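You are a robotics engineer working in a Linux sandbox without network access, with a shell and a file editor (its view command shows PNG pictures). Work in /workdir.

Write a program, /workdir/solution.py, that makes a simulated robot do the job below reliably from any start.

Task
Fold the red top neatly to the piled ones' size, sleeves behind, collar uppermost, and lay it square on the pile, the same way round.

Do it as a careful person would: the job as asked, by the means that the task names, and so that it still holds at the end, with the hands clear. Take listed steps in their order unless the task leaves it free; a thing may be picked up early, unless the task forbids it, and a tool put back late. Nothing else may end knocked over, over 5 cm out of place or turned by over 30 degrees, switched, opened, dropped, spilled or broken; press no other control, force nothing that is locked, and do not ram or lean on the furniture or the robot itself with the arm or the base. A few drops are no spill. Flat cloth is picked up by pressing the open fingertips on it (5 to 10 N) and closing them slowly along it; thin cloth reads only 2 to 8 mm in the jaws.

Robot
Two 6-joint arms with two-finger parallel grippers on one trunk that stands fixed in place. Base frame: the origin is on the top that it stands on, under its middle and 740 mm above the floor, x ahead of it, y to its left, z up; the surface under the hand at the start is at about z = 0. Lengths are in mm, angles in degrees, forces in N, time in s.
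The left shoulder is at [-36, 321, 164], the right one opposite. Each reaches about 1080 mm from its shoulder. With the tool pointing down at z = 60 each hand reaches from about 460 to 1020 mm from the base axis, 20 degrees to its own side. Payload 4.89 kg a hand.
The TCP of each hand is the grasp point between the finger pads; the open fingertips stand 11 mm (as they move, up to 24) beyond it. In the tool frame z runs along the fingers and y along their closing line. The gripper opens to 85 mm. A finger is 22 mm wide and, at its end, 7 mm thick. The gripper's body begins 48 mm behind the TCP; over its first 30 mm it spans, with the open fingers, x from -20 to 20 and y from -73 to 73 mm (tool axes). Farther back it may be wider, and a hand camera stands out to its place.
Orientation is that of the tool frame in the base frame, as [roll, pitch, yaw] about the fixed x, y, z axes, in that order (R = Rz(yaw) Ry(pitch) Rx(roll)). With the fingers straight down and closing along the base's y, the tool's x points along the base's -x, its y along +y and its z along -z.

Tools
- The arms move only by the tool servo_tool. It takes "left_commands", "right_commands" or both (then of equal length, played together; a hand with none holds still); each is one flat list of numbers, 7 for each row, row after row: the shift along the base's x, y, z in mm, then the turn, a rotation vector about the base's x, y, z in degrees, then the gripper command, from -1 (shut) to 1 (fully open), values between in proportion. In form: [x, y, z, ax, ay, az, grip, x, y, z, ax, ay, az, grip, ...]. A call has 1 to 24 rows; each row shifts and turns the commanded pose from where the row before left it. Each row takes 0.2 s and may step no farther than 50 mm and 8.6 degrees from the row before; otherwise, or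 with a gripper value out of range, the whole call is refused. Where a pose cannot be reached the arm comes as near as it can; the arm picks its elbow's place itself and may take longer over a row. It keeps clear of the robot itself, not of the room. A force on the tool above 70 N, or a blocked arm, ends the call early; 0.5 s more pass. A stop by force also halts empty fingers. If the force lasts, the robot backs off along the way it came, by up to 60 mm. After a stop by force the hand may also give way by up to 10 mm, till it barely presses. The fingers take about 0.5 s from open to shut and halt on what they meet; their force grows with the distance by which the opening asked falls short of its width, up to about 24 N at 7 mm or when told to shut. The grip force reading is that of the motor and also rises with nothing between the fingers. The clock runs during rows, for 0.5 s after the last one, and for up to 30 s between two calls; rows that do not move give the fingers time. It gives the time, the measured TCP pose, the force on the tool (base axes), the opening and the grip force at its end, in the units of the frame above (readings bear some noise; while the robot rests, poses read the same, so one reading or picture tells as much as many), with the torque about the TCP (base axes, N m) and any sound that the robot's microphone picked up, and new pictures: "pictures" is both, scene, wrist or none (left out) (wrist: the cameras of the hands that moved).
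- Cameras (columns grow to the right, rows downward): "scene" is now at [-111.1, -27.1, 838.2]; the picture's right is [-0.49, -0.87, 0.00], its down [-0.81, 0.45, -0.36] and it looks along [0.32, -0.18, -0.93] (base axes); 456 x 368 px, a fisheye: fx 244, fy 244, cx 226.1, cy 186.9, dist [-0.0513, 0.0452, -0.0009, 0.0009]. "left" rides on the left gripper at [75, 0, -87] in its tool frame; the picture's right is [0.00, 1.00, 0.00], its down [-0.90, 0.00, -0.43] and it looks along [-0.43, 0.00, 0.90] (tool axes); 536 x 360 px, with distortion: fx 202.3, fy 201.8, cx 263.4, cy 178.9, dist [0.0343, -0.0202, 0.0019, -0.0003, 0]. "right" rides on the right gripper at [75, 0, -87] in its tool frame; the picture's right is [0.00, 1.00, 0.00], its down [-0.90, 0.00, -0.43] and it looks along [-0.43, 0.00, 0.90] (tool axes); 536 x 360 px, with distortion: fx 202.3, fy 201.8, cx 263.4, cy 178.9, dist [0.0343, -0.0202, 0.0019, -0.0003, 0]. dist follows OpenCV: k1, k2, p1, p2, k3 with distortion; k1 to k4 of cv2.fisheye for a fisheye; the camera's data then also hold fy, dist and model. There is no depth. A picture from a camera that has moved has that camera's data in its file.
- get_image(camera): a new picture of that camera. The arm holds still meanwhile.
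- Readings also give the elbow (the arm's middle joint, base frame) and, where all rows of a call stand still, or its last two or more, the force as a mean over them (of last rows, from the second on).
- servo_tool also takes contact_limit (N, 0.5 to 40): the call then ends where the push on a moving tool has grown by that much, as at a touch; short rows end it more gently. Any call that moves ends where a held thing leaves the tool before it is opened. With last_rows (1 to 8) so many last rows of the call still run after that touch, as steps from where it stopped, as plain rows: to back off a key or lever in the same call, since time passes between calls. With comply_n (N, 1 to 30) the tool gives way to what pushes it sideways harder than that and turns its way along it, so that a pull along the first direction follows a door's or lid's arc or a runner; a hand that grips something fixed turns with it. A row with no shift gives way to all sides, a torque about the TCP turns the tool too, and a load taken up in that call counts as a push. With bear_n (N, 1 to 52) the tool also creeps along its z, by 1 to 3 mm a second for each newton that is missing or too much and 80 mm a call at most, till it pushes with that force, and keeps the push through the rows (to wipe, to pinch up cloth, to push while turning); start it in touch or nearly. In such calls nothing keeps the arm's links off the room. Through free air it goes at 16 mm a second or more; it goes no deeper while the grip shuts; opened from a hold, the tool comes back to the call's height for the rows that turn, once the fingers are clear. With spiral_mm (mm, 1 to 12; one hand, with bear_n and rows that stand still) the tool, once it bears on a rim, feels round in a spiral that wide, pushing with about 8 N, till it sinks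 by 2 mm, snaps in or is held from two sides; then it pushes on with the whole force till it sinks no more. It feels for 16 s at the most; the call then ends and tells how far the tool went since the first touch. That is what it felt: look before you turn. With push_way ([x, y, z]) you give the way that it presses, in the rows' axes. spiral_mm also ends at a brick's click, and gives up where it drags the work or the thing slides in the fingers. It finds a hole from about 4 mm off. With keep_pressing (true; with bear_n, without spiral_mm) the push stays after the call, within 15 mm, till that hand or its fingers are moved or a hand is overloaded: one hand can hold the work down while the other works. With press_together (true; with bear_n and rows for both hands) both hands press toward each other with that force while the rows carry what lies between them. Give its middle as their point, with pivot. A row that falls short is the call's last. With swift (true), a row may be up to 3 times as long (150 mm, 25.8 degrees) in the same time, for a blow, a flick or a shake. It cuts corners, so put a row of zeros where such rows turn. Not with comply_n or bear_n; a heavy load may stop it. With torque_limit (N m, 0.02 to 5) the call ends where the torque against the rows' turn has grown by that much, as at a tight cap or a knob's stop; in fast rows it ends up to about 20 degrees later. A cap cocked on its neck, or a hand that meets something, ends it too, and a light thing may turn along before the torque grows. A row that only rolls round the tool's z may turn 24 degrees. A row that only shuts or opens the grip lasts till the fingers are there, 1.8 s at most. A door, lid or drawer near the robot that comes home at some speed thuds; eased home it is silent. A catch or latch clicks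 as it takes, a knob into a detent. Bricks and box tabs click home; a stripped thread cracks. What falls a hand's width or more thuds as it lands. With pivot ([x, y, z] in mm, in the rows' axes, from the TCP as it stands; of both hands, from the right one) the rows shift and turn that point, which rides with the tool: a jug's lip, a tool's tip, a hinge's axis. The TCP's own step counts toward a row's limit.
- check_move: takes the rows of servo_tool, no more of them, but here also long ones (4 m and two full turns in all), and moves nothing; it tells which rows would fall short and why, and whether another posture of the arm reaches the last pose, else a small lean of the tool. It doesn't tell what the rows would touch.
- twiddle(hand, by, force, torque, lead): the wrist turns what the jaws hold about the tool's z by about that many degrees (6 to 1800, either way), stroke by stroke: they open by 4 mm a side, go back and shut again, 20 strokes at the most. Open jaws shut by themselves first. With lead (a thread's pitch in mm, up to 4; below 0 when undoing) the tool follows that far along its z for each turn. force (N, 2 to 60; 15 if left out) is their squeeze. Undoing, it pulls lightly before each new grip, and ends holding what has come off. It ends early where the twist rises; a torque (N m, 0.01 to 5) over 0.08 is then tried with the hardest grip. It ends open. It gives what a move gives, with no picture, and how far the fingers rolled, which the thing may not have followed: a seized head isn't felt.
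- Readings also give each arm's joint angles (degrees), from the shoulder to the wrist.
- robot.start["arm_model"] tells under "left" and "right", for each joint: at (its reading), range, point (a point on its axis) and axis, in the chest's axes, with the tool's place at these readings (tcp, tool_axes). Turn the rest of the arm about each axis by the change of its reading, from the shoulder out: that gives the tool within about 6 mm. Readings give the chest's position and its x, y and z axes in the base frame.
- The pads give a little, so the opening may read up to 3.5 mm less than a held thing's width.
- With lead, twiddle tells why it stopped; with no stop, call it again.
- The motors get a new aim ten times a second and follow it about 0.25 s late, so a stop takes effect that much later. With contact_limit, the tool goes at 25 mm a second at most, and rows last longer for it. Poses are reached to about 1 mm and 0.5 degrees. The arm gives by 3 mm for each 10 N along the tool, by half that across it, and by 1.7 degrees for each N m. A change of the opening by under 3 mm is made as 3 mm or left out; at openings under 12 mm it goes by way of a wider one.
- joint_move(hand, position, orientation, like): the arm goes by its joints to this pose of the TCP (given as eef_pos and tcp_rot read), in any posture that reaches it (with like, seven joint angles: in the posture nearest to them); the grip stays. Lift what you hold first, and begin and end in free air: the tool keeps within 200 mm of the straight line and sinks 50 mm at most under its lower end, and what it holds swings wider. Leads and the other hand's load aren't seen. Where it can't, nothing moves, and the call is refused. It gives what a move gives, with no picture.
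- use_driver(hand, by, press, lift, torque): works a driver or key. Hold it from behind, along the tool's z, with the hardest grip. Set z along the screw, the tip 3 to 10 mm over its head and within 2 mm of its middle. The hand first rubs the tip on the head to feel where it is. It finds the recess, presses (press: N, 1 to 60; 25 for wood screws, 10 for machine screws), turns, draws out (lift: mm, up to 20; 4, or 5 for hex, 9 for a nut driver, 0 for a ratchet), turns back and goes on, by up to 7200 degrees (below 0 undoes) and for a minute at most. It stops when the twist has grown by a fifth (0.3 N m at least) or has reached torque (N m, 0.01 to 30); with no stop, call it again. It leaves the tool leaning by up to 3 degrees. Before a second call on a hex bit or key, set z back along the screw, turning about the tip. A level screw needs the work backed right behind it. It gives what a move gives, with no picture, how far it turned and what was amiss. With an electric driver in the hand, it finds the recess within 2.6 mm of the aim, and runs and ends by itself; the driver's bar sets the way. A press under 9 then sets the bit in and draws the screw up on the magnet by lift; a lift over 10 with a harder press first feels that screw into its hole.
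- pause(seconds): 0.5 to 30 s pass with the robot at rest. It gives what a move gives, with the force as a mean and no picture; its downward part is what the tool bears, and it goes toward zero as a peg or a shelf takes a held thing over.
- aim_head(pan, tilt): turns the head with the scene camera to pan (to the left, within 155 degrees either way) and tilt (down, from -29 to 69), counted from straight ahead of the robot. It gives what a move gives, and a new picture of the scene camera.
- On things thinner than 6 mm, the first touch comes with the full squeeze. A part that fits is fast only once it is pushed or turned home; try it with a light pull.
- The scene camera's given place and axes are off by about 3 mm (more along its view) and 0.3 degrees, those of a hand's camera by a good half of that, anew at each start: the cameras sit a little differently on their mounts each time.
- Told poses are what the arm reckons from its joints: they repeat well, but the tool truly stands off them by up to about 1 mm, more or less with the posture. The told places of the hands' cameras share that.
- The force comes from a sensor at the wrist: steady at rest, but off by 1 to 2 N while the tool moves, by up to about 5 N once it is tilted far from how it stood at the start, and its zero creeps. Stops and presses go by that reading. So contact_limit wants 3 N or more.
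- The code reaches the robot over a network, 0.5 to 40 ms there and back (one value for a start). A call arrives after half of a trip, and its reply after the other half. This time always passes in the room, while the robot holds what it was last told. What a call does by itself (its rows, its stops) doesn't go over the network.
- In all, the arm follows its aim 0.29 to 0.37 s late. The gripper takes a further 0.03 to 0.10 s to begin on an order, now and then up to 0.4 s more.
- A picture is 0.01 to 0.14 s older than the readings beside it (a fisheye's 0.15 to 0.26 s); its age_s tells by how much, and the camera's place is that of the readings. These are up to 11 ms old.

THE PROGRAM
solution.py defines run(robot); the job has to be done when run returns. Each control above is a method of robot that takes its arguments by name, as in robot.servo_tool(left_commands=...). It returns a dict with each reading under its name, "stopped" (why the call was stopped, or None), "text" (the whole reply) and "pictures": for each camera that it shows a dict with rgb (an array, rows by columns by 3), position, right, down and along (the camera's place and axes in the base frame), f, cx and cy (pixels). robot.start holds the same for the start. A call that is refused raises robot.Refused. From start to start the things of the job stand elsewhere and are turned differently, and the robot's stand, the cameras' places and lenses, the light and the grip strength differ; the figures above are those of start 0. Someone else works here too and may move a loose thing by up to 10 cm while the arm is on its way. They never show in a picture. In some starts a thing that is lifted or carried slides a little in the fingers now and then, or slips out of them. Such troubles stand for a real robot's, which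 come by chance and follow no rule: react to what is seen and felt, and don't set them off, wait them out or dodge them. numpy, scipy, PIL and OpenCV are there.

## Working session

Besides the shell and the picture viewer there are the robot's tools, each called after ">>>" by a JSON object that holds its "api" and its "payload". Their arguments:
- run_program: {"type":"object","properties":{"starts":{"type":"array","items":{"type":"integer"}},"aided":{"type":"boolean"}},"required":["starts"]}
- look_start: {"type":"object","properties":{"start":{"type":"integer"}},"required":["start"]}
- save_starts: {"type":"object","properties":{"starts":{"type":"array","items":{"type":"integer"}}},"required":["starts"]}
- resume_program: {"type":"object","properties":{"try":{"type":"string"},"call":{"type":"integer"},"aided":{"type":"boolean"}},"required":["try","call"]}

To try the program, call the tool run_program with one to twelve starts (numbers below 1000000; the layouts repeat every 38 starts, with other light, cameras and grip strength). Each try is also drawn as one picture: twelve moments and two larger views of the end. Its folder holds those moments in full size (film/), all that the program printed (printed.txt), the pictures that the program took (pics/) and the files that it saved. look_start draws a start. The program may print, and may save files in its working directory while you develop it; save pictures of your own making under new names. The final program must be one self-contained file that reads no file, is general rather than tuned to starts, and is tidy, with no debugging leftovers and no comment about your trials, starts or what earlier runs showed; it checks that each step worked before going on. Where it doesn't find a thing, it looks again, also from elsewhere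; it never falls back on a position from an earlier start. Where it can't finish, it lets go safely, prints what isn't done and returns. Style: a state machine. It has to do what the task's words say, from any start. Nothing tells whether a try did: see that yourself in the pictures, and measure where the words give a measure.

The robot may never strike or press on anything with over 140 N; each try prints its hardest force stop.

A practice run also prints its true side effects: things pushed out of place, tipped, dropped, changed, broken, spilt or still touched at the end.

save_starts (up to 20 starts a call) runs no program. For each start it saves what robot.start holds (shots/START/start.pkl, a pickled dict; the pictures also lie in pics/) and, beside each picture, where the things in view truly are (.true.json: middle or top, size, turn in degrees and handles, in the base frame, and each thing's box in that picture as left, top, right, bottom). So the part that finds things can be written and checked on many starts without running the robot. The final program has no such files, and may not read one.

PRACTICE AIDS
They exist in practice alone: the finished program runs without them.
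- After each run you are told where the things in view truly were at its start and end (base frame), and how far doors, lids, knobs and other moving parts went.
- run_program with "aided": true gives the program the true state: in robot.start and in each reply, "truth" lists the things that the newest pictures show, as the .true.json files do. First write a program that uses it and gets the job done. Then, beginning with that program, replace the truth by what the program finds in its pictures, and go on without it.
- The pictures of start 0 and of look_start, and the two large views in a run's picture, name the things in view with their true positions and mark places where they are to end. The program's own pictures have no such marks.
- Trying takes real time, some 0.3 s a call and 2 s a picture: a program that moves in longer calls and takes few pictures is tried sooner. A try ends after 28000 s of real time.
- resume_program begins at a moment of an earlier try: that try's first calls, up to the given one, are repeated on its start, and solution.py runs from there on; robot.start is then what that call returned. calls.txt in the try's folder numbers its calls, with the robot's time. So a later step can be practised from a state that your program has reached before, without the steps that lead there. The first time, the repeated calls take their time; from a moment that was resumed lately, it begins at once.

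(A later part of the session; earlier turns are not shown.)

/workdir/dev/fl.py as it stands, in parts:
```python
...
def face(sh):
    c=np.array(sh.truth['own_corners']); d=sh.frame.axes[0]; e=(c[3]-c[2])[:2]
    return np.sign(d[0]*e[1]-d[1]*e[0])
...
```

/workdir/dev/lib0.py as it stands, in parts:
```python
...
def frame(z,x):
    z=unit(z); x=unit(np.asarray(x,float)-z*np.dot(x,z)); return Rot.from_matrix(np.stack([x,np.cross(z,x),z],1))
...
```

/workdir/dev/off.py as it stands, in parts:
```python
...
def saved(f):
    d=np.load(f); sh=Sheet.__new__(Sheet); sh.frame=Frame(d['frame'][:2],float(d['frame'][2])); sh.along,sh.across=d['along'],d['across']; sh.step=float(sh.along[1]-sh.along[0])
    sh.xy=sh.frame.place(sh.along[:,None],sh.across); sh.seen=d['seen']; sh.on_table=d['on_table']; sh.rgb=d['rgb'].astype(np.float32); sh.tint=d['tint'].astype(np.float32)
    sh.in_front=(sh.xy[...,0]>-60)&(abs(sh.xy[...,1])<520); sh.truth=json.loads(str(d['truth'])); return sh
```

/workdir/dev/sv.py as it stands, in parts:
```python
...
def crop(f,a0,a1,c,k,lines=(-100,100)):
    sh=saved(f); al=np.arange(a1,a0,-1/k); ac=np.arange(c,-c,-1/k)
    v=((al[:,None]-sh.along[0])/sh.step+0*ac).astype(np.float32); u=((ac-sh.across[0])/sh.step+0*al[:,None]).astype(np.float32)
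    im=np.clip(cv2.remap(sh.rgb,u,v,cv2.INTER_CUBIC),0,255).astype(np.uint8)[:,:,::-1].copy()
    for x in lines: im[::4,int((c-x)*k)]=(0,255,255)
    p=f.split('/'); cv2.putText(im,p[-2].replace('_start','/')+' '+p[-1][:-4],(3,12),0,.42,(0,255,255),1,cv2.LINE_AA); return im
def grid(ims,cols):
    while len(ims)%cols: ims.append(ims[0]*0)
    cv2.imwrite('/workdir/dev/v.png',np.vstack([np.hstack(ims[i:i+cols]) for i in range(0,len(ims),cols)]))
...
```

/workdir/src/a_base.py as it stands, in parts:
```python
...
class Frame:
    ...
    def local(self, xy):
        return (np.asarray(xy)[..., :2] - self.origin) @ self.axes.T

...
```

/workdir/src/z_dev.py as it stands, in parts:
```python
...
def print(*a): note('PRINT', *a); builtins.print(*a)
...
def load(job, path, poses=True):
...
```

```bash
cd /workdir; sed -n 340,650p src/d_job.py; cat src/z_dev.py
```

```text
        """Pull the cuffs apart so that the body hangs out, and set its hem down flat."""
        arms = self.arms
        self.laid = place = self.hem_place()
        side = natural_side(place)
        yaw = {hand: wrap(place.heading + 90, arms.here[hand].yaw, 180) for hand in HANDS}
        sideways = at(place.axes[1], 0)

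        def tracks(frame, moves):
            return {hand: [replace(abreast(frame, along, side * wide, height, speed=speed, rows=0)[hand], yaw=yaw[hand])
                           for along, wide, height, speed in moves] for hand in HANDS}

        def tension():
            return side * (arms.force(RIGHT) - arms.force(LEFT)) @ sideways / 2

        half = np.clip(self.hang / 2 - 85, 290, 345)
        arms.carry({hand: [arms.here[hand].raised(max(200 - arms.here[hand].point[2], 1), lean=ANY, speed=70, rows=0), *ways]
                    for hand, ways in tracks(place, [(-40, half, 470, 80)]).items()})
        slack = tension()
        while half < 450 and tension() - slack < 2.2:
            half += 26 if tension() - slack < 0.9 else 13
            arms.carry(tracks(place, [(-40, half, 470, 30)]))
            note('   pull', 2 * half, tension() - slack)  #D
        offset, width, depth = find_hanging_body(arms.look('scene'), at(place.place(-40), 470), sideways)
        note('taut', 2 * half, 'slack', slack, 'body', offset, width, depth)  #D
        if half < 375 or not 225 < width < 350 or not 190 < depth < 350:
            return self.hand_over
        plans = []
        for short, centring in ((0, 1), (30, 1), (55, 0.6)):
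            down = tracks(place.moved(across=-centring * offset), [
                (-50, half, depth + 85, 60), (-30, half, depth + 25, 40), (60 - short / 3, half - 3, depth - 30, 35),
                (130 - short, half - 8, depth / 2 + 45, 35)])
            inward = tracks(place, [(180 - short / 2, 270, 130, 48), (210 - short / 2, 175, 65, 48)])
            plan = arms.plan_on({hand: down[hand] + inward[hand] for hand in HANDS})
            plans.append((plan.cost + short, plan))
            if plan.gap > 4:
                break
        arms.follow(min(plans, key=lambda option: option[0])[1])
        arms.release(HANDS, 55, ((0, 30), (0, 70)))
        return self.take_hem

    def take_hem(self):
        """Pinch the hem's corners, let the top hang from them, and lay it flat in the lane."""
        arms, place = self.arms, self.laid
        sheet = self.close_view(place, (-90, 150), (-200, 200), 400)
        hem, width, misfit = find_hem(sheet, sheet.red()) or (place, 0, np.inf)
        note('hem', hem.origin, round(hem.heading), round(width), misfit)  #D
        snap('hem', sheet, [hem.place(0, c * width / 2) for c in (-1, 1)])  #D
        if misfit > 14 or abs(wrap(hem.heading - place.heading)) > 45:
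            raise Setback('the hem does not lie open')
        self.watch_pile()
        lane = self.lane()
        half = width / 2 - HEM_GRIP
        grips = abreast(hem, 10, natural_side(place) * half, 0.5, lean=LEVEL, width=42)
        across = self.side * (half + 1)
        lift = sweep(hem, natural_side(place) * half, ((40, 200, 60), (150, 560, 80)))
        lay = sweep(lane, across, ((400, 350, 35), (300, 275, 35), (20, 22, 40)))
        arms.follow(arms.pinch_for(
            (paired(grips, lift + [abreast(lane, far, across, 560, speed=70), abreast(lane, far - 5, across, 505, rows=3)]
                    + sweep(lane, across, (((far + 380) / 2, 415, 40),)) + lay), (620 - far) / 4)
            for far in (620, 560, 500)))
        arms.release(HANDS, 30, ((-8, 28), (20, 85)), lane.axes[0])
        return self.read_face

    def read_face(self):
        """See that the top lies flat, and whether its back is up."""
        lane = self.lane()
        sheet, mask = self.flat_view(lane)
        left, right = side_edges(sheet, mask, lane, np.arange(60, 211, 10.0))
        waist, chest = np.median((left - right).reshape(2, -1), 1) / 2
        axis = lane.moved(135, (waist + chest) / 2, np.clip(heading([80, chest - waist]), -4, 4))
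        neck, misfit = find_neck(sheet, mask, axis.moved(165))
        self.body = Frame(neck, heading(neck - axis.origin)).moved(-BODY_LENGTH)
        hem = np.median(end_edge(sheet, mask, self.body, 100, np.arange(-100, 101, 10.0), -1))
        note('neck', lane.local(neck), self.body.heading - lane.heading, 'misfit', misfit, 'hem', hem, 'width', np.median(left + right), 'true', _T['truth'] and self.body.local(_T['truth']['neck']))  #D
        if misfit > 16 or abs(hem) > 48 or np.median(left + right) < 260:
            raise Setback('the top does not lie flat')
        neck = self.body.moved(BODY_LENGTH)
        sheet = self.close_view(neck, (-70, 10), (-80, 80), 190, 1.0)
        front = find_collar(sheet, sheet.red(), neck) is not None
        note('front', front, 'TRUE', true_front(self.body))  #D
        snap('neck', sheet)  #D
        self.open_sides = [-1, 1]
        return self.turn_over if front else self.take_cuff

    def cuff_grip(self, sheet, mask, side):
        """Where to pinch a cuff of the flat top; the sleeves trail beyond the shoulders."""
        body = self.body
        local = body.local(sheet.xy)
        sleeve = mask & (side * local[..., 1] > 60) & (local[..., 0] > 390 - 0.3 * np.maximum(abs(local[..., 1]) - 150, 0))
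        if sheet.area(sleeve) < 1200:
            raise Setback('a cuff is not to be seen')
        grip, way, end = find_tip(sheet, sleeve, body.place(250, side * 150))
        note('cuff', side, body.local(grip), body.local(end), wrap(way - body.heading))  #D
        return Way(at(grip, 1), way, LEVEL, 64)

    def turn_over(self):
        """The front is up: begin again with each cuff in the other hand."""
        sheet, mask = self.flat_view(self.body)
        self.holder = self.arms.pinch_any([(hand, self.cuff_grip(sheet, mask, -self.side * SIDE[hand]), 0)
                                           for hand in HANDS])
        self.passes = 1
        return self.hand_over

    # ---- states: folding

    def over_side(self, along, across, height, yaw, speed, **details):
        """A waypoint over the body; `across` counts toward the side that is being folded."""
        return Way(at(self.body.place(along, self.open_sides[0] * across), height), yaw, speed=speed, **details)

    def take_cuff(self):
        """Lift a sleeve outward, which frees it, and bring it over the back."""
        arms, side = self.arms, self.open_sides[0]
        cuff = self.cuff_grip(*self.flat_view(self.body), side)
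        steps = ((self.body.local(cuff.point)[0] - 25, 205, 110, 10, 0), (350, 210, 190, 35, 0), (335, 80, 190, 80, 0),
                 (315, -30, 125, 110, 1), (215, -140, 160, 115, 0), (140, -55, 65, 115, 0), (90, -50, 18, 115, 0))
        track = [cuff] + [self.over_side(along, across, height, cuff.yaw - side * turn, 50, rows=rows)
                          for along, across, height, turn, rows in steps]
        plan = arms.pinch_for(({hand: track}, 0) for hand in HANDS)
        self.holder, = plan.ways
        arms.follow(plan.to_first_stop(), 'scene')
        return self.draw_crease

    def draw_crease(self):
        """Pull the sleeve on across the back till the crease has rolled to its place."""
        arms, side, hand = self.arms, self.open_sides[0], self.holder
        for _ in range(10):
            armpit, shoulder = self.crease(side) - [ARMPIT_CREASE, SHOULDER_CREASE]
            start = arms.here[hand]
            along, across = self.body.local(start.point) * [1, side]
            note('crease', side, armpit, shoulder, 'cuff', along, across, start.point[2])  #D
            if armpit < (4 if shoulder > -12 else 12) and shoulder < 9:
                return self.lay_sleeve
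            crease = ARMPIT_CREASE + armpit
            shift = 3 * (armpit - shoulder) if shoulder < 45 else 230 - along
            shift = np.clip(shift, max(-40, 130 - along), min(35, 350 - along))
            gain = np.clip(armpit + shift * (250 - along) / 450, -5, 25)
            span = np.hypot(crease - across, start.point[2]) + gain
            plans = [(arms.plan_on({hand: [self.over_side(along + shift, crease - gain - np.sqrt(span ** 2 - high ** 2),
                                                          high, start.yaw, 22)]}), high)
                     for high in (100, 150, 200) if high < 0.8 * span]
            arms.follow(min(plans, key=lambda option: option[0].cost + option[1] / 8)[0], 'scene')
        raise Setback('a side does not follow its sleeve')

    def lay_sleeve(self):
        """Lay the sleeve across the back and down the other side, where the last pinch will hold it too."""
        arms, side, hand = self.arms, self.open_sides[0], self.holder
        arms.park([OTHER[hand]])
        yaw, spare = arms.here[hand].yaw, 10 * len(self.open_sides) - 10
        steps = ((215, -95, 140, 0, 40), (195, -72, 115, 0.4, 35), (140, -62, 65, 0.8, 30), (90, -55, 18, 1, 30))
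        plans = [(arms.plan_on({hand: [self.over_side(along, across + spare, height, yaw - side * share * turn, speed, rows=0)
                                       for along, across, height, share, speed in steps]}), turn) for turn in (55, 0)]
        arms.follow(min(plans, key=lambda option: option[0].cost - option[1] / 20)[0])
        arms.release([hand], 50)
        return self.fold_corner

    def fold_corner(self):
        """Lay that side's corner of the hem over too, which straightens the crease."""
        arms, body, side = self.arms, self.body, self.open_sides[0]
        sheet, mask = self.flat_view(body)
        outline = body.local(sheet.outline(mask)) * [1, side]
        outline = outline[outline[:, 0] < 130]
        tip = outline[(outline @ [-1, 1]).argmax()]
        edge = np.median(side_edges(sheet, mask, body, tip[0] + np.arange(12, 37, 6.0))[int(side < 0)])
        hem = np.median(end_edge(sheet, mask, body, 120, np.arange(-60, 61, 10.0), -1))
        note('corner', side, tip, edge, 'hem', hem)  #D
        if edge > HEM_CREASE + 14:
            grip = edge_grip(body.place(tip[0] + 20, side * (edge - 22)), body.heading - 90 * side, 36)
            flap, along = max(edge - 22 - HEM_CREASE, 12), max(tip[0], hem) + 20
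            track = [grip, self.over_side(tip[0] + 20, edge - 22, 14, grip.yaw, 60, rows=0),
                     self.over_side(along, HEM_CREASE - flap / 5, flap + 25, grip.yaw, 40, rows=0),
                     self.over_side(along - 2, HEM_CREASE - flap - 12, 12, grip.yaw, 30, liked=-30 * side * body.axes[1])]
            plan = arms.pinch_for(({hand: track}, 0) for hand in HANDS)
            arms.follow(plan)
            arms.release(plan.ways, 22, ((25, 32), (40, 110)), -side * body.axes[1])
        del self.open_sides[0]
        return self.take_cuff if self.open_sides else self.fold_in_half

    def fold_in_half(self):
        """Draw the top by its shoulders to where the hands have room, and fold the collar onto the hem."""
        arms, pile = self.arms, self.room.pile
        sheet = self.close_view(self.body, (0, 420), (-130, 130), 350, 1.5)
        mask = sheet.red()
        snap('strip', sheet)  #D
        left, right = side_edges(sheet, mask, self.body, np.arange(40, 361, 10.0))
        note('sides', left[::2], right[::2])  #D
        if not pile.width - 40 < np.median(left + right) < pile.width + 35 or max(left + right) > pile.width + 55:
            raise Setback('the sides are not folded in as they should be')
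        body = self.body.moved(across=np.median(left - right) / 2)
        grips, start = end_grips(sheet, mask, body, 300, self.side * SHOULDER_GRIP, SHOULDER_BITE + 8 * self.misses)
        across, span = self.side * (SHOULDER_GRIP + 2), start - np.median(
            end_edge(sheet, mask, body, 100, np.arange(-80, 81, 10.0), -1))

        beyond = np.clip(374 - span, 0, 28)

        def fold_back(far, hem):
            return [abreast(body, far + share * (hem - far), across, height, speed=35, rows=0,
                            liked=-20 * body.axes[0] if share == 1 else None)
                    for share, height in ((0.25, 135), (0.55, 145), (0.85, 80), (1, 24))]

        plan = arms.pinch_for(
            (paired(grips, sweep(body, across, ((start + 5, 20, 20),)) + [abreast(body, far, across, 110, speed=30)]
                    + fold_back(far, far + 40 - span - beyond)), (470 - far) / 5) for far in (470, 440, 410, 380))
        arms.follow(plan.to_first_stop(), 'scene')
        far = body.local(arms.here[LEFT].point)[0]
        sheet = Sheet(arms, 'scene', body, (-60, 300), (-160, 160), 2, 5)
        hem = np.median(end_edge(sheet, sheet.red(), body, 200, np.arange(-80, 81, 10.0), -1))
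        note('drawn', far, 'span', span, 'hem', hem, 'expected', far + 40 - span)  #D
        snap('drawn', sheet)  #D
        if abs(far + 40 - span - hem) > 30:
            hem = far + 40 - span
        arms.carry({hand: ways[1:] for hand, ways in paired(arms.here, fold_back(far, hem - beyond)).items()})
        arms.release(HANDS, 24, ((14, 8), (24, 40), (24, 90)), -body.axes[0])
        self.package = body.moved(hem - beyond + 88)
        return self.lay_on_pile

    def lay_on_pile(self):
        """Carry the folded top by its fold, and lay it on the pile from the collar's end on."""
        arms = self.arms
        arms.park(pictures='scene')
        self.look_at_pile()
        pile = self.room.pile
        sheet = self.close_view(self.package, (-115, 115), (-116, 116), 350, 1.0, 12)
        mask = sheet.red()
        snap('package', sheet)  #D
        if not mask.any():
            raise Setback('the folded top is not to be seen')
        package, *size = fit_rectangle(sheet, mask, self.package.heading)
        note('package', self.package.local(package.origin), package.heading - self.package.heading, *size)  #D
        note('   over', overhang(sheet, mask, package, size), 'collar', find_collar(sheet, mask, package.moved(-size[0] / 2, turn=180)))  #D
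        if max(abs(np.subtract(size, (pile.length, pile.width)))) > 45:
            raise Setback('the folded top is not the size of the pile')
        grips, start = end_grips(sheet, mask, package, 0, self.side * FOLD_GRIP, FOLD_BITE)
        across, goal = self.side * (FOLD_GRIP + 2), pile.frame.moved(turn=180)
        hang, end = 160, 77
        moves = sweep(package, across, ((start - 5, 60, 30), (start - 50, hang - 10, 35), (start - 40, hang + 85, 40)))
        moves += [abreast(goal, -135, across, pile.height + hang + 35, speed=40),
                  abreast(goal, -135, across, pile.height + hang - 15, speed=25, rows=3)]
        moves += sweep(goal, across, ((-65, hang - 25, 22), (0, hang - 58, 22), (end - 25, 58, 22)), pile.height)
        moves += [abreast(goal, end, across, pile.height + 16, speed=22, rows=0, liked=40 * goal.axes[0])]
        arms.follow(arms.pinch_for([(paired(grips, moves), 0)]))
        arms.release(HANDS, 32, ((20, 5), (40, 12), (45, 90)), goal.axes[0])
        return self.verify

    def verify(self):
        """Measure the top as it lies on the pile."""
        pile = self.room.pile
        sheet = self.close_view(pile.frame, (-110, 110), (-111, 111), 360, 1.0, pile.height + 8)
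        mask = sheet.red()
        snap('final', sheet)  #D
        self.arms.park()
        frame, *size = fit_rectangle(sheet, mask, pile.frame.heading)
        note('FINAL', pile.frame.local(frame.origin), frame.heading - pile.frame.heading, *size, 'over', overhang(sheet, mask, frame, size), overhang(sheet, mask, pile.frame, (pile.length, pile.width)), 'pile', pile.length, pile.width, 'collar', find_collar(sheet, mask, frame.moved(size[0] / 2)))  #D
        return None

    # ---- states: after a setback

    def let_go(self):
        """Put down whatever the hands hold, on the open table if it was lifted."""
        arms = self.arms
        try:
            if len(arms.holding) == 1 and self.places:
                self.holder, = arms.holding
                arms.park([OTHER[self.holder]])
                self.trail(self.trail_place(), 160)
            elif arms.holding and max(arms.here[hand].point[2] for hand in arms.holding) > 100:
                self.bring_over_table(self.trail_place().place(120), 0.3)
                arms.carry({hand: [arms.here[hand].raised(min(160 - arms.here[hand].point[2], -1), lean=ANY, speed=90)]
                            for hand in arms.holding})
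        except Setback as trouble:
            print(f'let_go: {trouble}')
        arms.play({hand: [replace(arms.here[hand], width=max(arms.here[hand].width, 50))] for hand in HANDS})

    def hang_again(self):
        """Go on from a hand that still holds the cloth."""
        if self.holder not in self.arms.holding:
            self.holder = OTHER[self.holder]
        self.passes = 0 if self.passes < 2 else 1
        return self.hand_over

    def start_over(self):
        self.let_go()
        for hand in (*HANDS, LEFT):
            self.arms.retreat(hand)
        return self.take_heap if self.places else self.survey

    def run(self):
        state, setbacks = self.survey, 0
        while state is not None:
            note('STATE', state.__name__); keep(self, state)  #D
            try:
                state, self.misses = state(), 0
            except Setback as trouble:
                print(f'{state.__name__}: {trouble}')
                self.misses = (self.misses + 1) % PINCHES if isinstance(trouble, Miss) else 0
                if self.misses:
                    continue
                setbacks += 1
                if setbacks >= TRIES:
                    self.let_go()
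                    print('Not done: the top is not folded on the pile.')
                    return
                stuck = state == self.hand_over and not isinstance(trouble, Slip)
                state = self.hang_again if self.arms.holding and not stuck else self.start_over


def run(robot):
    Job(robot).run()


# ================= dev only
import os, re, time, builtins, traceback, json
np.set_printoptions(precision=0, suppress=True, linewidth=250)
_log = open('log.txt', 'a')
_T = dict(t=0.0, real=time.time(), n=0, truth=None, snap=0)
def note(*a):
    builtins.print(*[re.sub(r'np\.float\d+|array', '', ('%.1f' % x if isinstance(x, (float, np.floating)) else str(x))) for x in a], file=_log, flush=True)
def print(*a): note('PRINT', *a); builtins.print(*a)
def _variant():
    m = re.search(r'(\d+)_start(\d+)', os.getcwd())
    if not m: return 0
    os.makedirs('/workdir/dev/var', exist_ok=True)
    return VARIANTS.get(int(m.group(2)), int(m.group(2)))
VARIANTS = {}
def snap(name, sheet, points=None):
    im = np.clip(sheet.rgb, 0, 255).astype(np.uint8)[:, :, ::-1].copy(); im[~sheet.seen] //= 2
    for p in (points if points is not None else []):
        a, c = sheet.frame.local(np.asarray(p)); cv2.circle(im, (int((c - sheet.across[0]) / sheet.step), int((a - sheet.along[0]) / sheet.step)), 3, (0, 255, 255), -1)
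    _T['snap'] += 1
    base = 's%02d_%s' % (_T['snap'], name)
    cv2.imwrite(base + '.png', im[::-1, ::-1])
    np.savez_compressed(base + '.npz', tint=sheet.tint.astype(np.float16), rgb=sheet.rgb.astype(np.float16), seen=sheet.seen, on_table=sheet.on_table, along=sheet.along, across=sheet.across, frame=np.r_[sheet.frame.origin, sheet.frame.heading], truth=json.dumps(_T['truth']))
def explain(arms, plan):
    if plan.gap > 5: return
    worst = (99,)
    L = {}
    for h in HANDS:
        ways = plan.ways.get(h, [arms.here[h]]); P = [w.pose() for w in ways]
        L[h] = posture(h, np.array([p[0] for p in P]), np.array([p[1] for p in P]))
    for h, ways in plan.ways.items():
        j, slack, links = L[h]; trunk = {n: np.float32(e)[:, :, None] for n, e in TRUNK.items()}
        G = {'joint': slack, 'room': arms.room.gap(h, j, links)}
        G.update({a + '-' + b: clearance(links, {**links, **trunk}, [(a, b)]) for a, b in SELF_PAIRS})
        G.update({a + '/' + b: clearance(links, L[OTHER[h]][2], [(a, b)], ARM_RADIUS) for a, b in ARM_PAIRS})
        for k, g in G.items():
            i = g.argmin()
            if g[i] < worst[0]: worst = (float(g[i]), k, h, int(i), len(g), ways[i].point, ways[i].lean, j[:, i])
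    note('  plan', round(plan.cost), round(plan.gap), *worst)
def true_front(body):
    t = _T['truth']
    if not t: return 0
    c = np.array(t['own_corners']); d = body.axes[0]; e = (c[3] - c[2])[:2]
    return float(np.sign(d[0] * e[1] - d[1] * e[0]))
class TimeUp(Exception): pass
LIMIT = 290
SKIP_TURN = True
class _Proxy:
    def __init__(s, r): s.r = r; s.start = r.start; s.Refused = getattr(r, 'Refused', Exception)
    def __getattr__(s, name):
        def call(**k):
            if _T['t'] > LIMIT: raise TimeUp()
            r = getattr(s.r, name)(**k); _T['n'] += 1; _T['t'] = r.get('time_s', _T['t'])
            if 'left_eef_pos' in r:
                ex = [l for l in r['text'].split('\n') if l and not re.match(r'(time_s|left_|right_|chest|head|(left|right) joints)', l)]
                ex = [l for l in ex if l != _T.get('ex')]
                for l in ex:
                    if 'hardest' in l: _T['ex'] = l
                rows = len(k.get('left_commands') or k.get('right_commands') or []) // 7
                note('#%d %s%d t=%.1f r=%d' % (_T['n'], name[:5], rows, r['time_s'], time.time() - _T['real']), *['%s w%.1f f%s' % (np.array(r[h + '_eef_pos']), r[h + '_width'], np.array(r[h + '_wrist_force'])) for h in HANDS], *ex)
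            for t in r.get('truth') or []:
                if 'own_corners' in t:
                    _T['truth'] = t; note('      T', *[np.array(c) for c in t['own_corners']], 'neck', np.array(t['neck']), t['lies_open'])
            return r
        return call
import pickle
def keep(job, state):
    def plain(v):
        if isinstance(v, (Frame, Edge, Pile, Room, Way)): return (type(v).__name__, {k: plain(x) for k, x in v.__dict__.items()}, 0, 0, 0)
        if isinstance(v, dict): return {k: plain(x) for k, x in v.items()}
        if isinstance(v, list): return [plain(x) for x in v]
        return v
    d = {k: v for k, v in job.__dict__.items() if k not in ('arms', 'view', 'places')}
    pickle.dump(plain([d, job.arms.here, job.arms.holding, state.__name__]), open('job_%06.1f_%s.pkl' % (_T['t'], state.__name__), 'wb'))
def load(job, path, poses=True):
    def rich(v):
        if isinstance(v, tuple) and len(v) == 5 and isinstance(v[0], str): return globals()[v[0]](**rich(v[1]))
        if isinstance(v, dict): return {k: rich(x) for k, x in v.items()}
        if isinstance(v, list): return [rich(x) for x in v]
        return v
    import glob
    d, here, job.arms.holding, name = rich(pickle.load(open(sorted(glob.glob('/workdir/runs/' + path))[-1], 'rb')))
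    if poses: job.arms.here = here
    job.__dict__.update(d); job.arms.room = job.room; job.places = Places(job.room)
    return getattr(job, name)
def shots(job, name, frame, height, size=130):
    sheet = job.close_view(frame, (-size, size), (-size - 1, size + 1), 2.3 * size, 1.0, height); snap(name, sheet); return sheet
def run(robot):
    global VARIANT
    VARIANT = _variant()
    try:
        job = Job(_Proxy(robot))
        if robot.start['time_s'] > 5:
            _T['t'] = robot.start['time_s']; globals()['LIMIT'] = 1e9
            exec(open('/workdir/dev/exp.py').read(), globals()); experiment(job)
        else: job.run()
    except TimeUp: note('TIME UP')
    except Exception: note(traceback.format_exc()); builtins.print('EXC')
```

```bash
cd /workdir; ls runs | tail -20; cat dev/pf.py dev/sum.py dev/fl.py dev/t9.py dev/off.py dev/ed.py dev/sv.py dev/st2.py; cat dev/mockall.sh
```

```text
028_start21
028_start22
028_start26
028_start3
028_start36
028_start8
029_start0
029_start1
029_start14
029_start2
029_start22
029_start26
030_start0
031_start22
032_start10
032_start26
032_start3
032_start5
032_start7
032_start8
"""package and final side by side, both with the collar up"""
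import sys; sys.path.insert(0,'/workdir/dev')
from sv import *
ims=[]; k=float(os.environ.get('K',0.85))
for r in sys.argv[1:]:
  for d in sorted(glob.glob(f'/workdir/runs/{r}*'),key=lambda d:int(d.split('start')[1])):
    fs=sorted(glob.glob(d+'/s*_package.npz')+glob.glob(d+'/s*_final.npz'),key=lambda f:int(f.split('/s')[-1].split('_')[0]))
    for f in fs:
        sh=saved(f); im=crop(f,-150,150,150,k,())
        if 'package' in f: im=crop(f,-150,150,150,k,())[::-1,::-1].copy(); im[-16:]=0
        else: cv2.rectangle(im,(int(48*k),int(48*k)),(int(252*k),int(252*k)),(0,255,255),1)
        im[:16]=0; t=sh.truth or {}
        cv2.putText(im,d[14:].replace('_start','/')+' '+f.split('/')[-1][:7]+' z%s'%t.get('top_z'),(3,12),0,.42,(0,255,255),1,cv2.LINE_AA); ims.append(im)
grid(ims,int(os.environ.get('C',6)))
import sys,re,glob
for d in sorted(glob.glob(f'/workdir/runs/{sys.argv[1]}_start*'),key=lambda d:int(d.split('start')[1])):
    print('==',d.split('start')[1]); cr=[]
    for l in open(d+'/log.txt'):
        l=re.sub(r' +',' ',re.sub(r'(\d)\.0?([ \]\n])',r'\1\2',l)).strip()
        if l.startswith('crease'):
            p=l.split(); cr.append('(%s,%s|%d,%d,%s)'%(p[2],p[3],float(p[5]),float(p[6]),p[7])); continue
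        if cr and l.startswith('STATE'): print('  ',*cr[-int(sys.argv[2]) if len(sys.argv)>2 else 0:],len(cr)); cr=[]
        if re.match(r'PRINT|ASTRAY|neck|front|sides|package|over|FINAL|drawn|PILE|TIME|Trace|place lane',l): print(l[:190])
import sys; sys.path.insert(0,'/workdir/dev')
from sv import *
def flats(runs):
    out=[]
    for r in runs:
        for d in sorted(glob.glob(f'/workdir/runs/{r}_start*')):
            fs=sorted(glob.glob(d+'/s*.npz'))
            for a,b in zip(fs,fs[1:]):
                if a.endswith('hem.npz') and b.endswith('flat.npz'): out.append(b)
    return out
def face(sh):
    c=np.array(sh.truth['own_corners']); d=sh.frame.axes[0]; e=(c[3]-c[2])[:2]
    return np.sign(d[0]*e[1]-d[1]*e[0])
if __name__=='__main__':
    ims={1:[],-1:[]}
    for f in flats(sys.argv[1:]):
        sh=saved(f); fc=face(sh); mask=sh.red(); lane=sh.frame
        l,r=side_edges(sh,mask,lane,np.arange(50,221,10.0))
        nk=lane.local(np.array(sh.truth['neck']))
        print(f[14:],fc,round(lane.heading),'neck',nk,'mid',((l-r)/2)[::3],'w',(l+r)[::3])
        im=crop(f,-30,550,250,0.52,()); cv2.circle(im,(int((250-nk[1])*.52),int((550-nk[0])*.52)),3,(0,255,0),-1); ims[fc].append(im)
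    print(len(ims[1]),len(ims[-1]))
    grid(ims[-1]+ims[1][:18-len(ims[-1])%18],6)
import sys; sys.path.insert(0,'/workdir/dev')
from fl import *
import off
def neck2(sheet, mask, start, w):
    across = np.arange(-84, 85, 3.0)
    shape = np.where(abs(across) < 50, -16 * (1 - (across / 50) ** 2), -0.55 * np.maximum(abs(across) - 54, 0))
    best = None
    for shift in np.arange(-40, 41, 2.0):
        above = border_run(sheet, mask, start, across + shift, 200) - shape
        slope, top = np.polyfit(across, above, 1)
        slope = np.clip(slope, -0.2, 0.2)
        m = np.std(above - slope * across); misfit = 2*np.log(m) + (shift/w)**2
        if top > 25 and (best is None or misfit < best[1]):
            best = start.moved(top, shift, -np.degrees(np.arctan(slope))), misfit, m
    return best
E={}
for f in flats(['028','029']):
    sh=saved(f); fc=face(sh); mask=sh.red(); lane=sh.frame
    al=np.arange(60,211,10.0); l,r=side_edges(sh,mask,lane,al); mid=(l-r)/2
    slope=(np.median(mid[8:])-np.median(mid[:8]))/80
    ax=lane.moved(135,np.median(mid),np.degrees(np.arctan(slope)))
    nk=ax.local(np.array(sh.truth['neck'])); row=[nk[1]]
    for w in (10,15,22,100):
        b=neck2(sh,mask,ax.moved(165),w); row.append(nk[1]-ax.local(b[0].origin)[1])
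    print(f[14:],fc,np.array(row),round(b[2],1),round(slope*57,1),end=' '); E.setdefault(fc,[]).append(row)
    n=int(f.split('/s')[-1][:2]); g=glob.glob(os.path.dirname(f)+'/s%02d_neck.npz'%(n+1))
    if g:
        s2=saved(g[0]); m2=s2.red(); front_shows(s2,m2,find_neck(s2,m2,s2.frame.moved(-90))[0])
    print()
for k,v in E.items(): print(k,np.mean(v,0),np.std(v,0),abs(np.array(v)).max(0))
"""offline perception on saved pictures"""
import sys,os,glob,json
NOTE=[1]
def note(*a):
    if NOTE[0]: print(*[('%.1f'%x if isinstance(x,(float,np.floating)) else x) for x in a],end=' ')
for f in 'a_base b_arms c_see'.split(): exec(open(f'/workdir/src/{f}.py').read())
np.set_printoptions(precision=0,suppress=True,linewidth=200)
def cam(f):
    c=json.load(open(f[:-4]+'.json')); c=c.get('camera',c) if isinstance(c.get('camera'),dict) else c
    c={k:(np.array(v) if isinstance(v,list) else v) for k,v in c.items()}; c['rgb']=cv2.imread(f)[:,:,::-1].copy(); c.setdefault('f',c.get('fx')); return c
class FA:
    def __init__(s,f):
        s.c=cam(f); s.room=Room(edges=[Edge(toward(45),390),Edge(toward(-45),790)])
    def look(s,n): return s.c
    def links(s,h): return {}
def saved(f):
    d=np.load(f); sh=Sheet.__new__(Sheet); sh.frame=Frame(d['frame'][:2],float(d['frame'][2])); sh.along,sh.across=d['along'],d['across']; sh.step=float(sh.along[1]-sh.along[0])
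    sh.xy=sh.frame.place(sh.along[:,None],sh.across); sh.seen=d['seen']; sh.on_table=d['on_table']; sh.rgb=d['rgb'].astype(np.float32); sh.tint=d['tint'].astype(np.float32)
    sh.in_front=(sh.xy[...,0]>-60)&(abs(sh.xy[...,1])<520); sh.truth=json.loads(str(d['truth'])); return sh
def sub(s,a,b):
    assert s.count(a)>=1,a
    return s.replace(a,b)
def between(s,a,b,new):
    i=s.index(a); j=s.index(b,i); return s[:i]+new+s[j:]
class F:
    def __init__(s,p): s.p='/workdir/'+p; s.t=open(s.p).read()
    def sub(s,a,b): s.t=sub(s.t,a,b); return s
    def between(s,a,b,n): s.t=between(s.t,a,b,n); return s
    def __enter__(s): return s
    def __exit__(s,e,*a):
        if e is None: open(s.p,'w').write(s.t)
"""montage of saved sheets cropped in their own frame: sv.py COLS SCALE a0 a1 c globs"""
import sys; sys.path.insert(0,'/workdir/dev')
from off import *
def crop(f,a0,a1,c,k,lines=(-100,100)):
    sh=saved(f); al=np.arange(a1,a0,-1/k); ac=np.arange(c,-c,-1/k)
    v=((al[:,None]-sh.along[0])/sh.step+0*ac).astype(np.float32); u=((ac-sh.across[0])/sh.step+0*al[:,None]).astype(np.float32)
    im=np.clip(cv2.remap(sh.rgb,u,v,cv2.INTER_CUBIC),0,255).astype(np.uint8)[:,:,::-1].copy()
    for x in lines: im[::4,int((c-x)*k)]=(0,255,255)
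    p=f.split('/'); cv2.putText(im,p[-2].replace('_start','/')+' '+p[-1][:-4],(3,12),0,.42,(0,255,255),1,cv2.LINE_AA); return im
def grid(ims,cols):
    while len(ims)%cols: ims.append(ims[0]*0)
    cv2.imwrite('/workdir/dev/v.png',np.vstack([np.hstack(ims[i:i+cols]) for i in range(0,len(ims),cols)]))
if __name__=='__main__':
    cols=int(sys.argv[1]); k,a0,a1,c=map(float,sys.argv[2:6])
    grid([crop(f,a0,a1,c,k) for g in sys.argv[6:] for f in sorted(glob.glob(g))],cols)
"""first flat, strip and drawn per start"""
import sys; sys.path.insert(0,'/workdir/dev')
from fl import *
ims=[];k=float(os.environ.get('K',0.62))
for f in flats(sys.argv[1:]):
    d=os.path.dirname(f); n=int(f.split('/s')[-1][:2]); fs=sorted(glob.glob(d+'/s*.npz'),key=lambda f:int(f.split('/s')[-1].split('_')[0]))[n-1:]
    nxt=[i for i,g in enumerate(fs) if g.endswith('hem.npz')]; fs=fs[:nxt[0]] if nxt else fs
    fl=[g for g in fs if g.endswith('flat.npz')]
    pick=[fl[min(1,len(fl)-1)]]+([g for g in fs if g.endswith('strip.npz')][:1] or fl[-1:])+([g for g in fs if g.endswith('drawn.npz')][:1] or fl[-1:])
    for g in pick:
        sh=saved(g); im=crop(g,-30,560,210,k,(-100,0,100))
        if sh.truth: nk=sh.frame.local(np.array(sh.truth['neck'])); cv2.circle(im,(int((210-nk[1])*k),int((560-nk[0])*k)),3,(0,255,0),-1)
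        ims.append(im)
grid(ims,6)
#!/bin/bash
# parallel dry runs
cd /workdir; rm -rf /tmp/mk; mkdir -p /tmp/mk
printf '%s\n' "$@" | OMP_NUM_THREADS=1 OPENBLAS_NUM_THREADS=1 xargs -P 2 -I{} sh -c 'MOCKDIR=/tmp/mk/{} python3 dev/mock.py {} >/tmp/mk/{}.out 2>&1'
for n in "$@"; do echo "$n: $(grep -E 'place lane|plans|PRINT|  plan |cpu' /tmp/mk/$n/log.txt | grep -v '  plan ' | sed 's/   plans //; s/place lane//' | tr -d '\n' | tr -s ' ' | cut -c1-260) $(grep -c Traceback /tmp/mk/$n.out)"; done
```

```bash
cd /workdir; K=1.25 C=4 python3 dev/pf.py 032; python3 dev/sum.py 032 | head -150
```

```text
== 3
place lane 1 [ 100 -240] 45 15
place lane -1 [ 160 -280] 82.5 21
neck [394 20] 2.5 misfit 10.9 hem 23 width 302 true [410 26]
front False TRUE -1
   (55,62|315,-30,125) (37,41|275,-98,100) (11,12|263,-150,100) (1,-4|260,-173,100) 4
   (55,40|315,-30,125) (29,32|350,-98,100) (13,22|341,-151,100) (1,14|314,-189,100) (1,14|275,-202,100) (-1,4|236,-209,100) 6
sides [ 84 87 92 95 96 96 98 96 95 96 96 95 101 104 105 105 107] [89 94 95 97 98 98 97 97 95 97 94 92 86 85 89 94 94]
drawn 470 span 335.5 hem 163 expected 174.5
package [-10 -5] 0.4 192.7 204.2
over 10.1 collar None
FINAL [-2 -1] -0.1 211.8 216.3 over 8.3 24.6 pile 198.3 182.9 collar None
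== 5
place lane 1 [100 260] -45 5
place lane -1 [ 400 -180] 120 5
neck [410 20] 2.1 misfit 15 hem -16 width 321 true [403 15]
front False TRUE -1
   (59,40|315,-30,125) (33,28|350,-98,100) (11,10|350,-150,100) (1,2|350,-173,100) 4
   (58,19|315,-30,125) (15,-1|350,-98,100) (3,-11|350,-130,100) 3
sides [ 95 99 101 102 104 104 102 104 98 95 92 90 86 81 74 67 60] [101 103 104 101 101 100 98 97 94 92 91 92 92 92 92 94 88]
drawn 470 span 335.5 hem 199 expected 174.5
package [-24 37] 12.6 176.3 217.8
over 26.2 collar None
FINAL [-4 19] -2.5 200.7 183.1 over 46.5 34 pile 193.4 195.5 collar None
== 7
place lane 1 [ 120 -260] 52.5 8
place lane -1 [460 120] -127.5 14
neck [410 -4] -1.1 misfit 7.8 hem -1 width 314 true [407 24]
front False TRUE -1
   (67,80|315,-30,125) (53,62|275,-97,100) (29,26|235,-149,100) (7,4|244,-200,100) (1,-4|253,-215,100) 5
   (63,58|315,-30,125) (57,58|275,-97,100) (35,38|235,-149,100) (11,16|226,-201,100) (1,0|211,-222,100) 5
sides [ 83 89 95 98 99 100 100 99 99 96 98 98 99 101 102 101 99] [ 95 97 98 101 103 103 101 100 97 92 89 85 85 80 85 86 86]
drawn 470 span 370 hem 129 expected 140
package [-12 -21] 1.2 210.3 209.8
over 7.7 collar None
FINAL [-4 -1] 2.6 203.1 219.5 over 9.7 23.3 pile 192.5 187.4 collar None
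== 8
place lane 1 [100 260] -45 5
neck [401 35] 4 misfit 7.5 hem 14 width 318 true [407 13]
front False TRUE -1
   (55,42|315,-30,125) (33,24|350,-98,100) (9,12|350,-150,100) (-1,-2|341,-173,100) 4
PRINT take_cuff: a cuff is not to be seen
neck [401 -29] -2.9 misfit 2.9 hem 23 width 317 true [401 4]
front False TRUE 1
   (59,59|315,-30,125) (43,56|275,-98,100) (21,24|235,-150,100) (-7,0|226,-193,100) 4
   (66,79|315,-30,125) (51,56|275,-97,100) (31,29|235,-149,100) (9,-2|241,-201,100) (-2,-11|274,-220,100) 5
sides [ 85 98 105 105 105 102 101 99 98 96 95 95 93 90 90 89 86] [ 99 101 107 110 109 109 106 101 98 94 91 92 94 97 100 100 98]
TIME UP
== 10
place lane 1 [ 120 -280] 45 10
place lane -1 [ 400 -220] 120 16
neck [397 8] 0.4 misfit 8.3 hem 2 width 314 true [402 15]
front False TRUE -1
   (59,53|315,-30,125) (52,53|275,-98,100) (26,30|235,-150,100) (2,-3|223,-201,100) 4
   (63,58|315,-30,125) (55,58|275,-97,100) (35,38|235,-149,100) (11,4|226,-201,100) (-1,-10|247,-226,100) 5
sides [ 96 99 101 102 101 99 98 96 96 93 92 87 86 83 83 81 77] [ 89 98 100 103 104 104 103 101 98 95 94 92 88 86 86 89 94]
drawn 470 span 363.5 hem 135 expected 146.5
package [-11 -7] 0.8 214.4 203.7
over 5.9 collar None
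FINAL [-0 8] 2 204.9 201.2 over 9.3 19.4 pile 193.2 183.3 collar None
== 26
place lane 1 [ 140 -240] 60 11
place lane -1 [300 220] -105 12
neck [405 12] 1.1 misfit 6.9 hem 13 width 314 true [406 10]
front False TRUE -1
   (55,69|315,-30,125) (38,42|275,-98,100) (15,8|263,-150,100) (1,-2|284,-180,100) 4
   (55,52|315,-30,125) (31,20|275,-98,100) (13,2|308,-150,100) (3,-6|341,-169,100) 4
sides [92 95 96 98 98 98 95 95 93 93 93 90 89 87 83 81 78] [ 98 100 100 100 100 99 101 104 92 89 88 88 88 85 85 91 88]
drawn 470 span 359 hem 161 expected 151
package [-17 17] -0.7 212.4 202.6
over 13.1 collar None
FINAL [ 2 -4] -3.8 214.7 212.9 over 10.3 23.8 pile 198.8 182.4 collar None
```

View /workdir/dev/v.png

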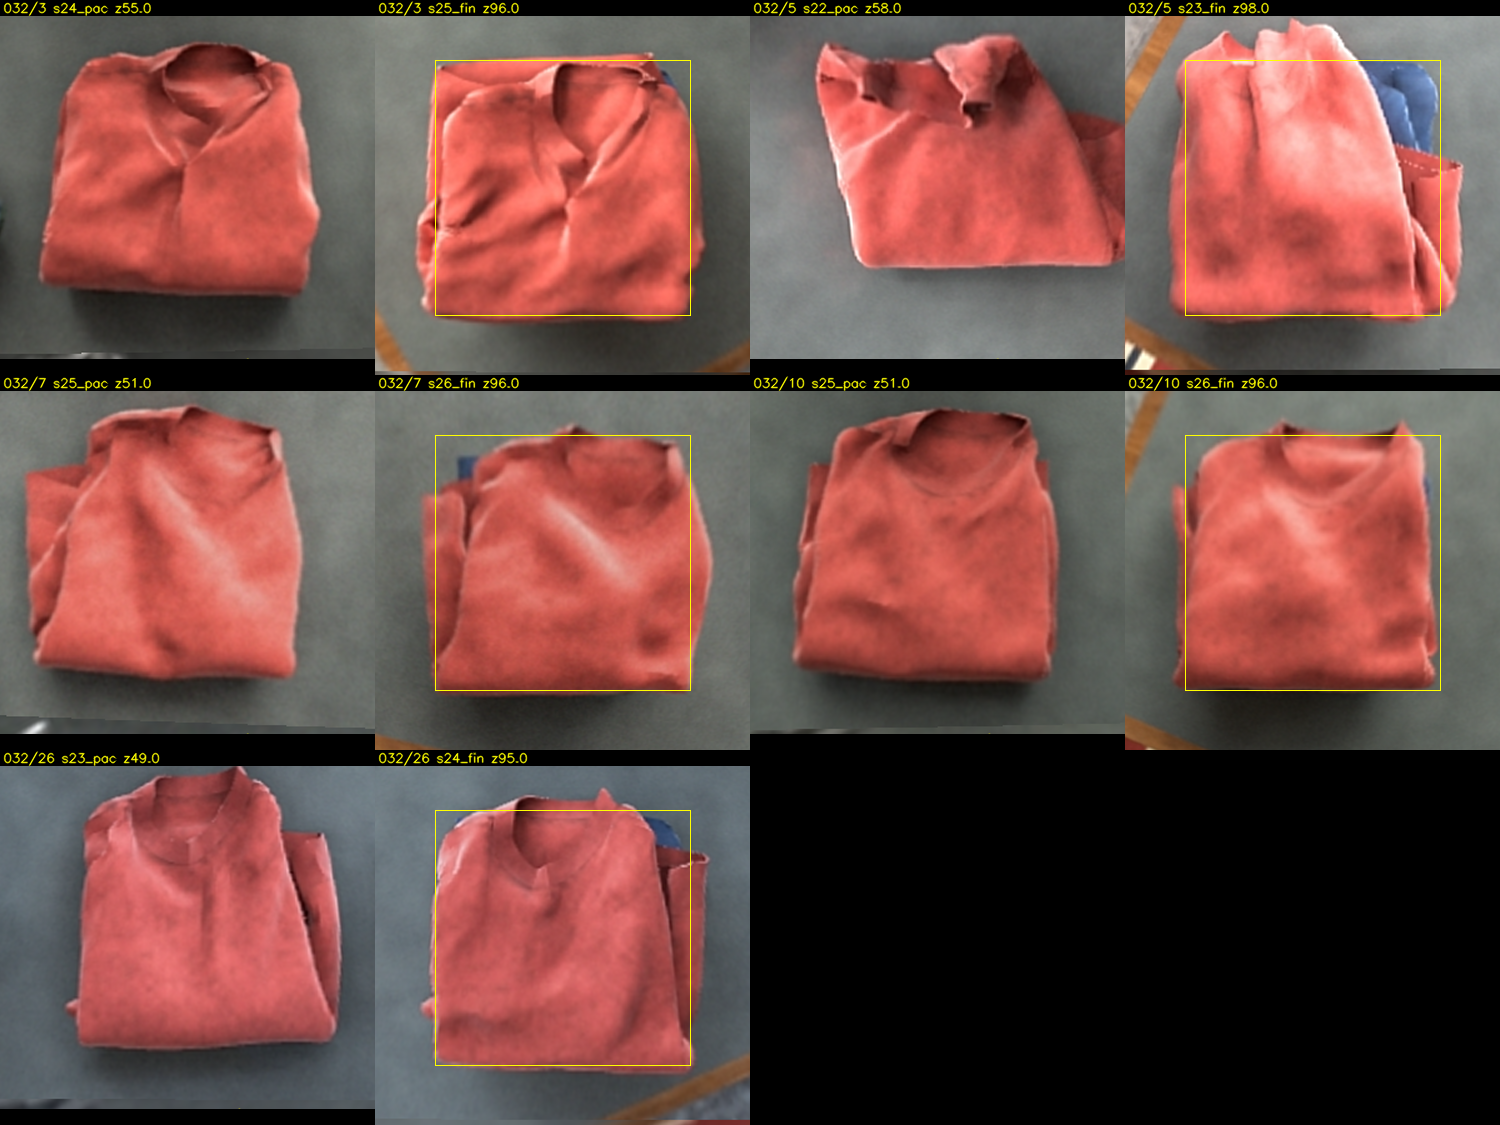

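```bash
cd /workdir; cat > dev/nk.py <<'E'
"""neck close-ups with the true neck"""
import sys; sys.path.insert(0,'/workdir/dev')
from fl import *
ims=[];k=float(os.environ.get('K',1.25))
for r in sys.argv[1:]:
  for f in sorted(glob.glob(f'/workdir/runs/{r}_start*/s*_neck.npz')):
    sh=saved(f); im=crop(f,-110,60,150,k,(0,))
    if sh.truth:
        nk=sh.frame.local(np.array(sh.truth['neck'])); cv2.circle(im,(int((150-nk[1])*k),int((60-nk[0])*k)),3,(0,255,0),-1)
        for c in sh.truth['own_corners'][2:]:
            nk=sh.frame.local(np.array(c)); cv2.circle(im,(int((150-nk[1])*k),int((60-nk[0])*k)),3,(255,255,0),-1)
        cv2.putText(im,'%+d'%face(sh),(3,28),0,.42,(0,255,255),1,cv2.LINE_AA)
    ims.append(im)
print(len(ims))
grid(ims,int(os.environ.get('C',4)))
E
python3 dev/nk.py 028 029 032; python3 -c "
import json,numpy as np
d=np.load('/workdir/runs/032_start3/s10_neck.npz') if False else None
import glob
f=sorted(glob.glob('/workdir/runs/032_start3/s*_neck.npz'))[0]; print(f, str(np.load(f)['truth']))"
```

```text
32
/workdir/runs/032_start3/s06_neck.npz {"name": "red thermal top", "centre": [268.0, -45.0, 7.0], "corners": [[303.0, 231.0, 5.0], [9.0, -124.0, 7.0], [213.0, -325.0, 15.0], [570.0, -7.0, 3.0]], "top_z": 33.0, "own_corners": [[567.0, -6.0, 9.0], [325.0, 193.0, 2.0], [212.0, 105.0, 22.0], [420.0, -83.0, 1.0]], "lies_open": 0.74, "neck": [342.0, 67.0, 7.0]}
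```

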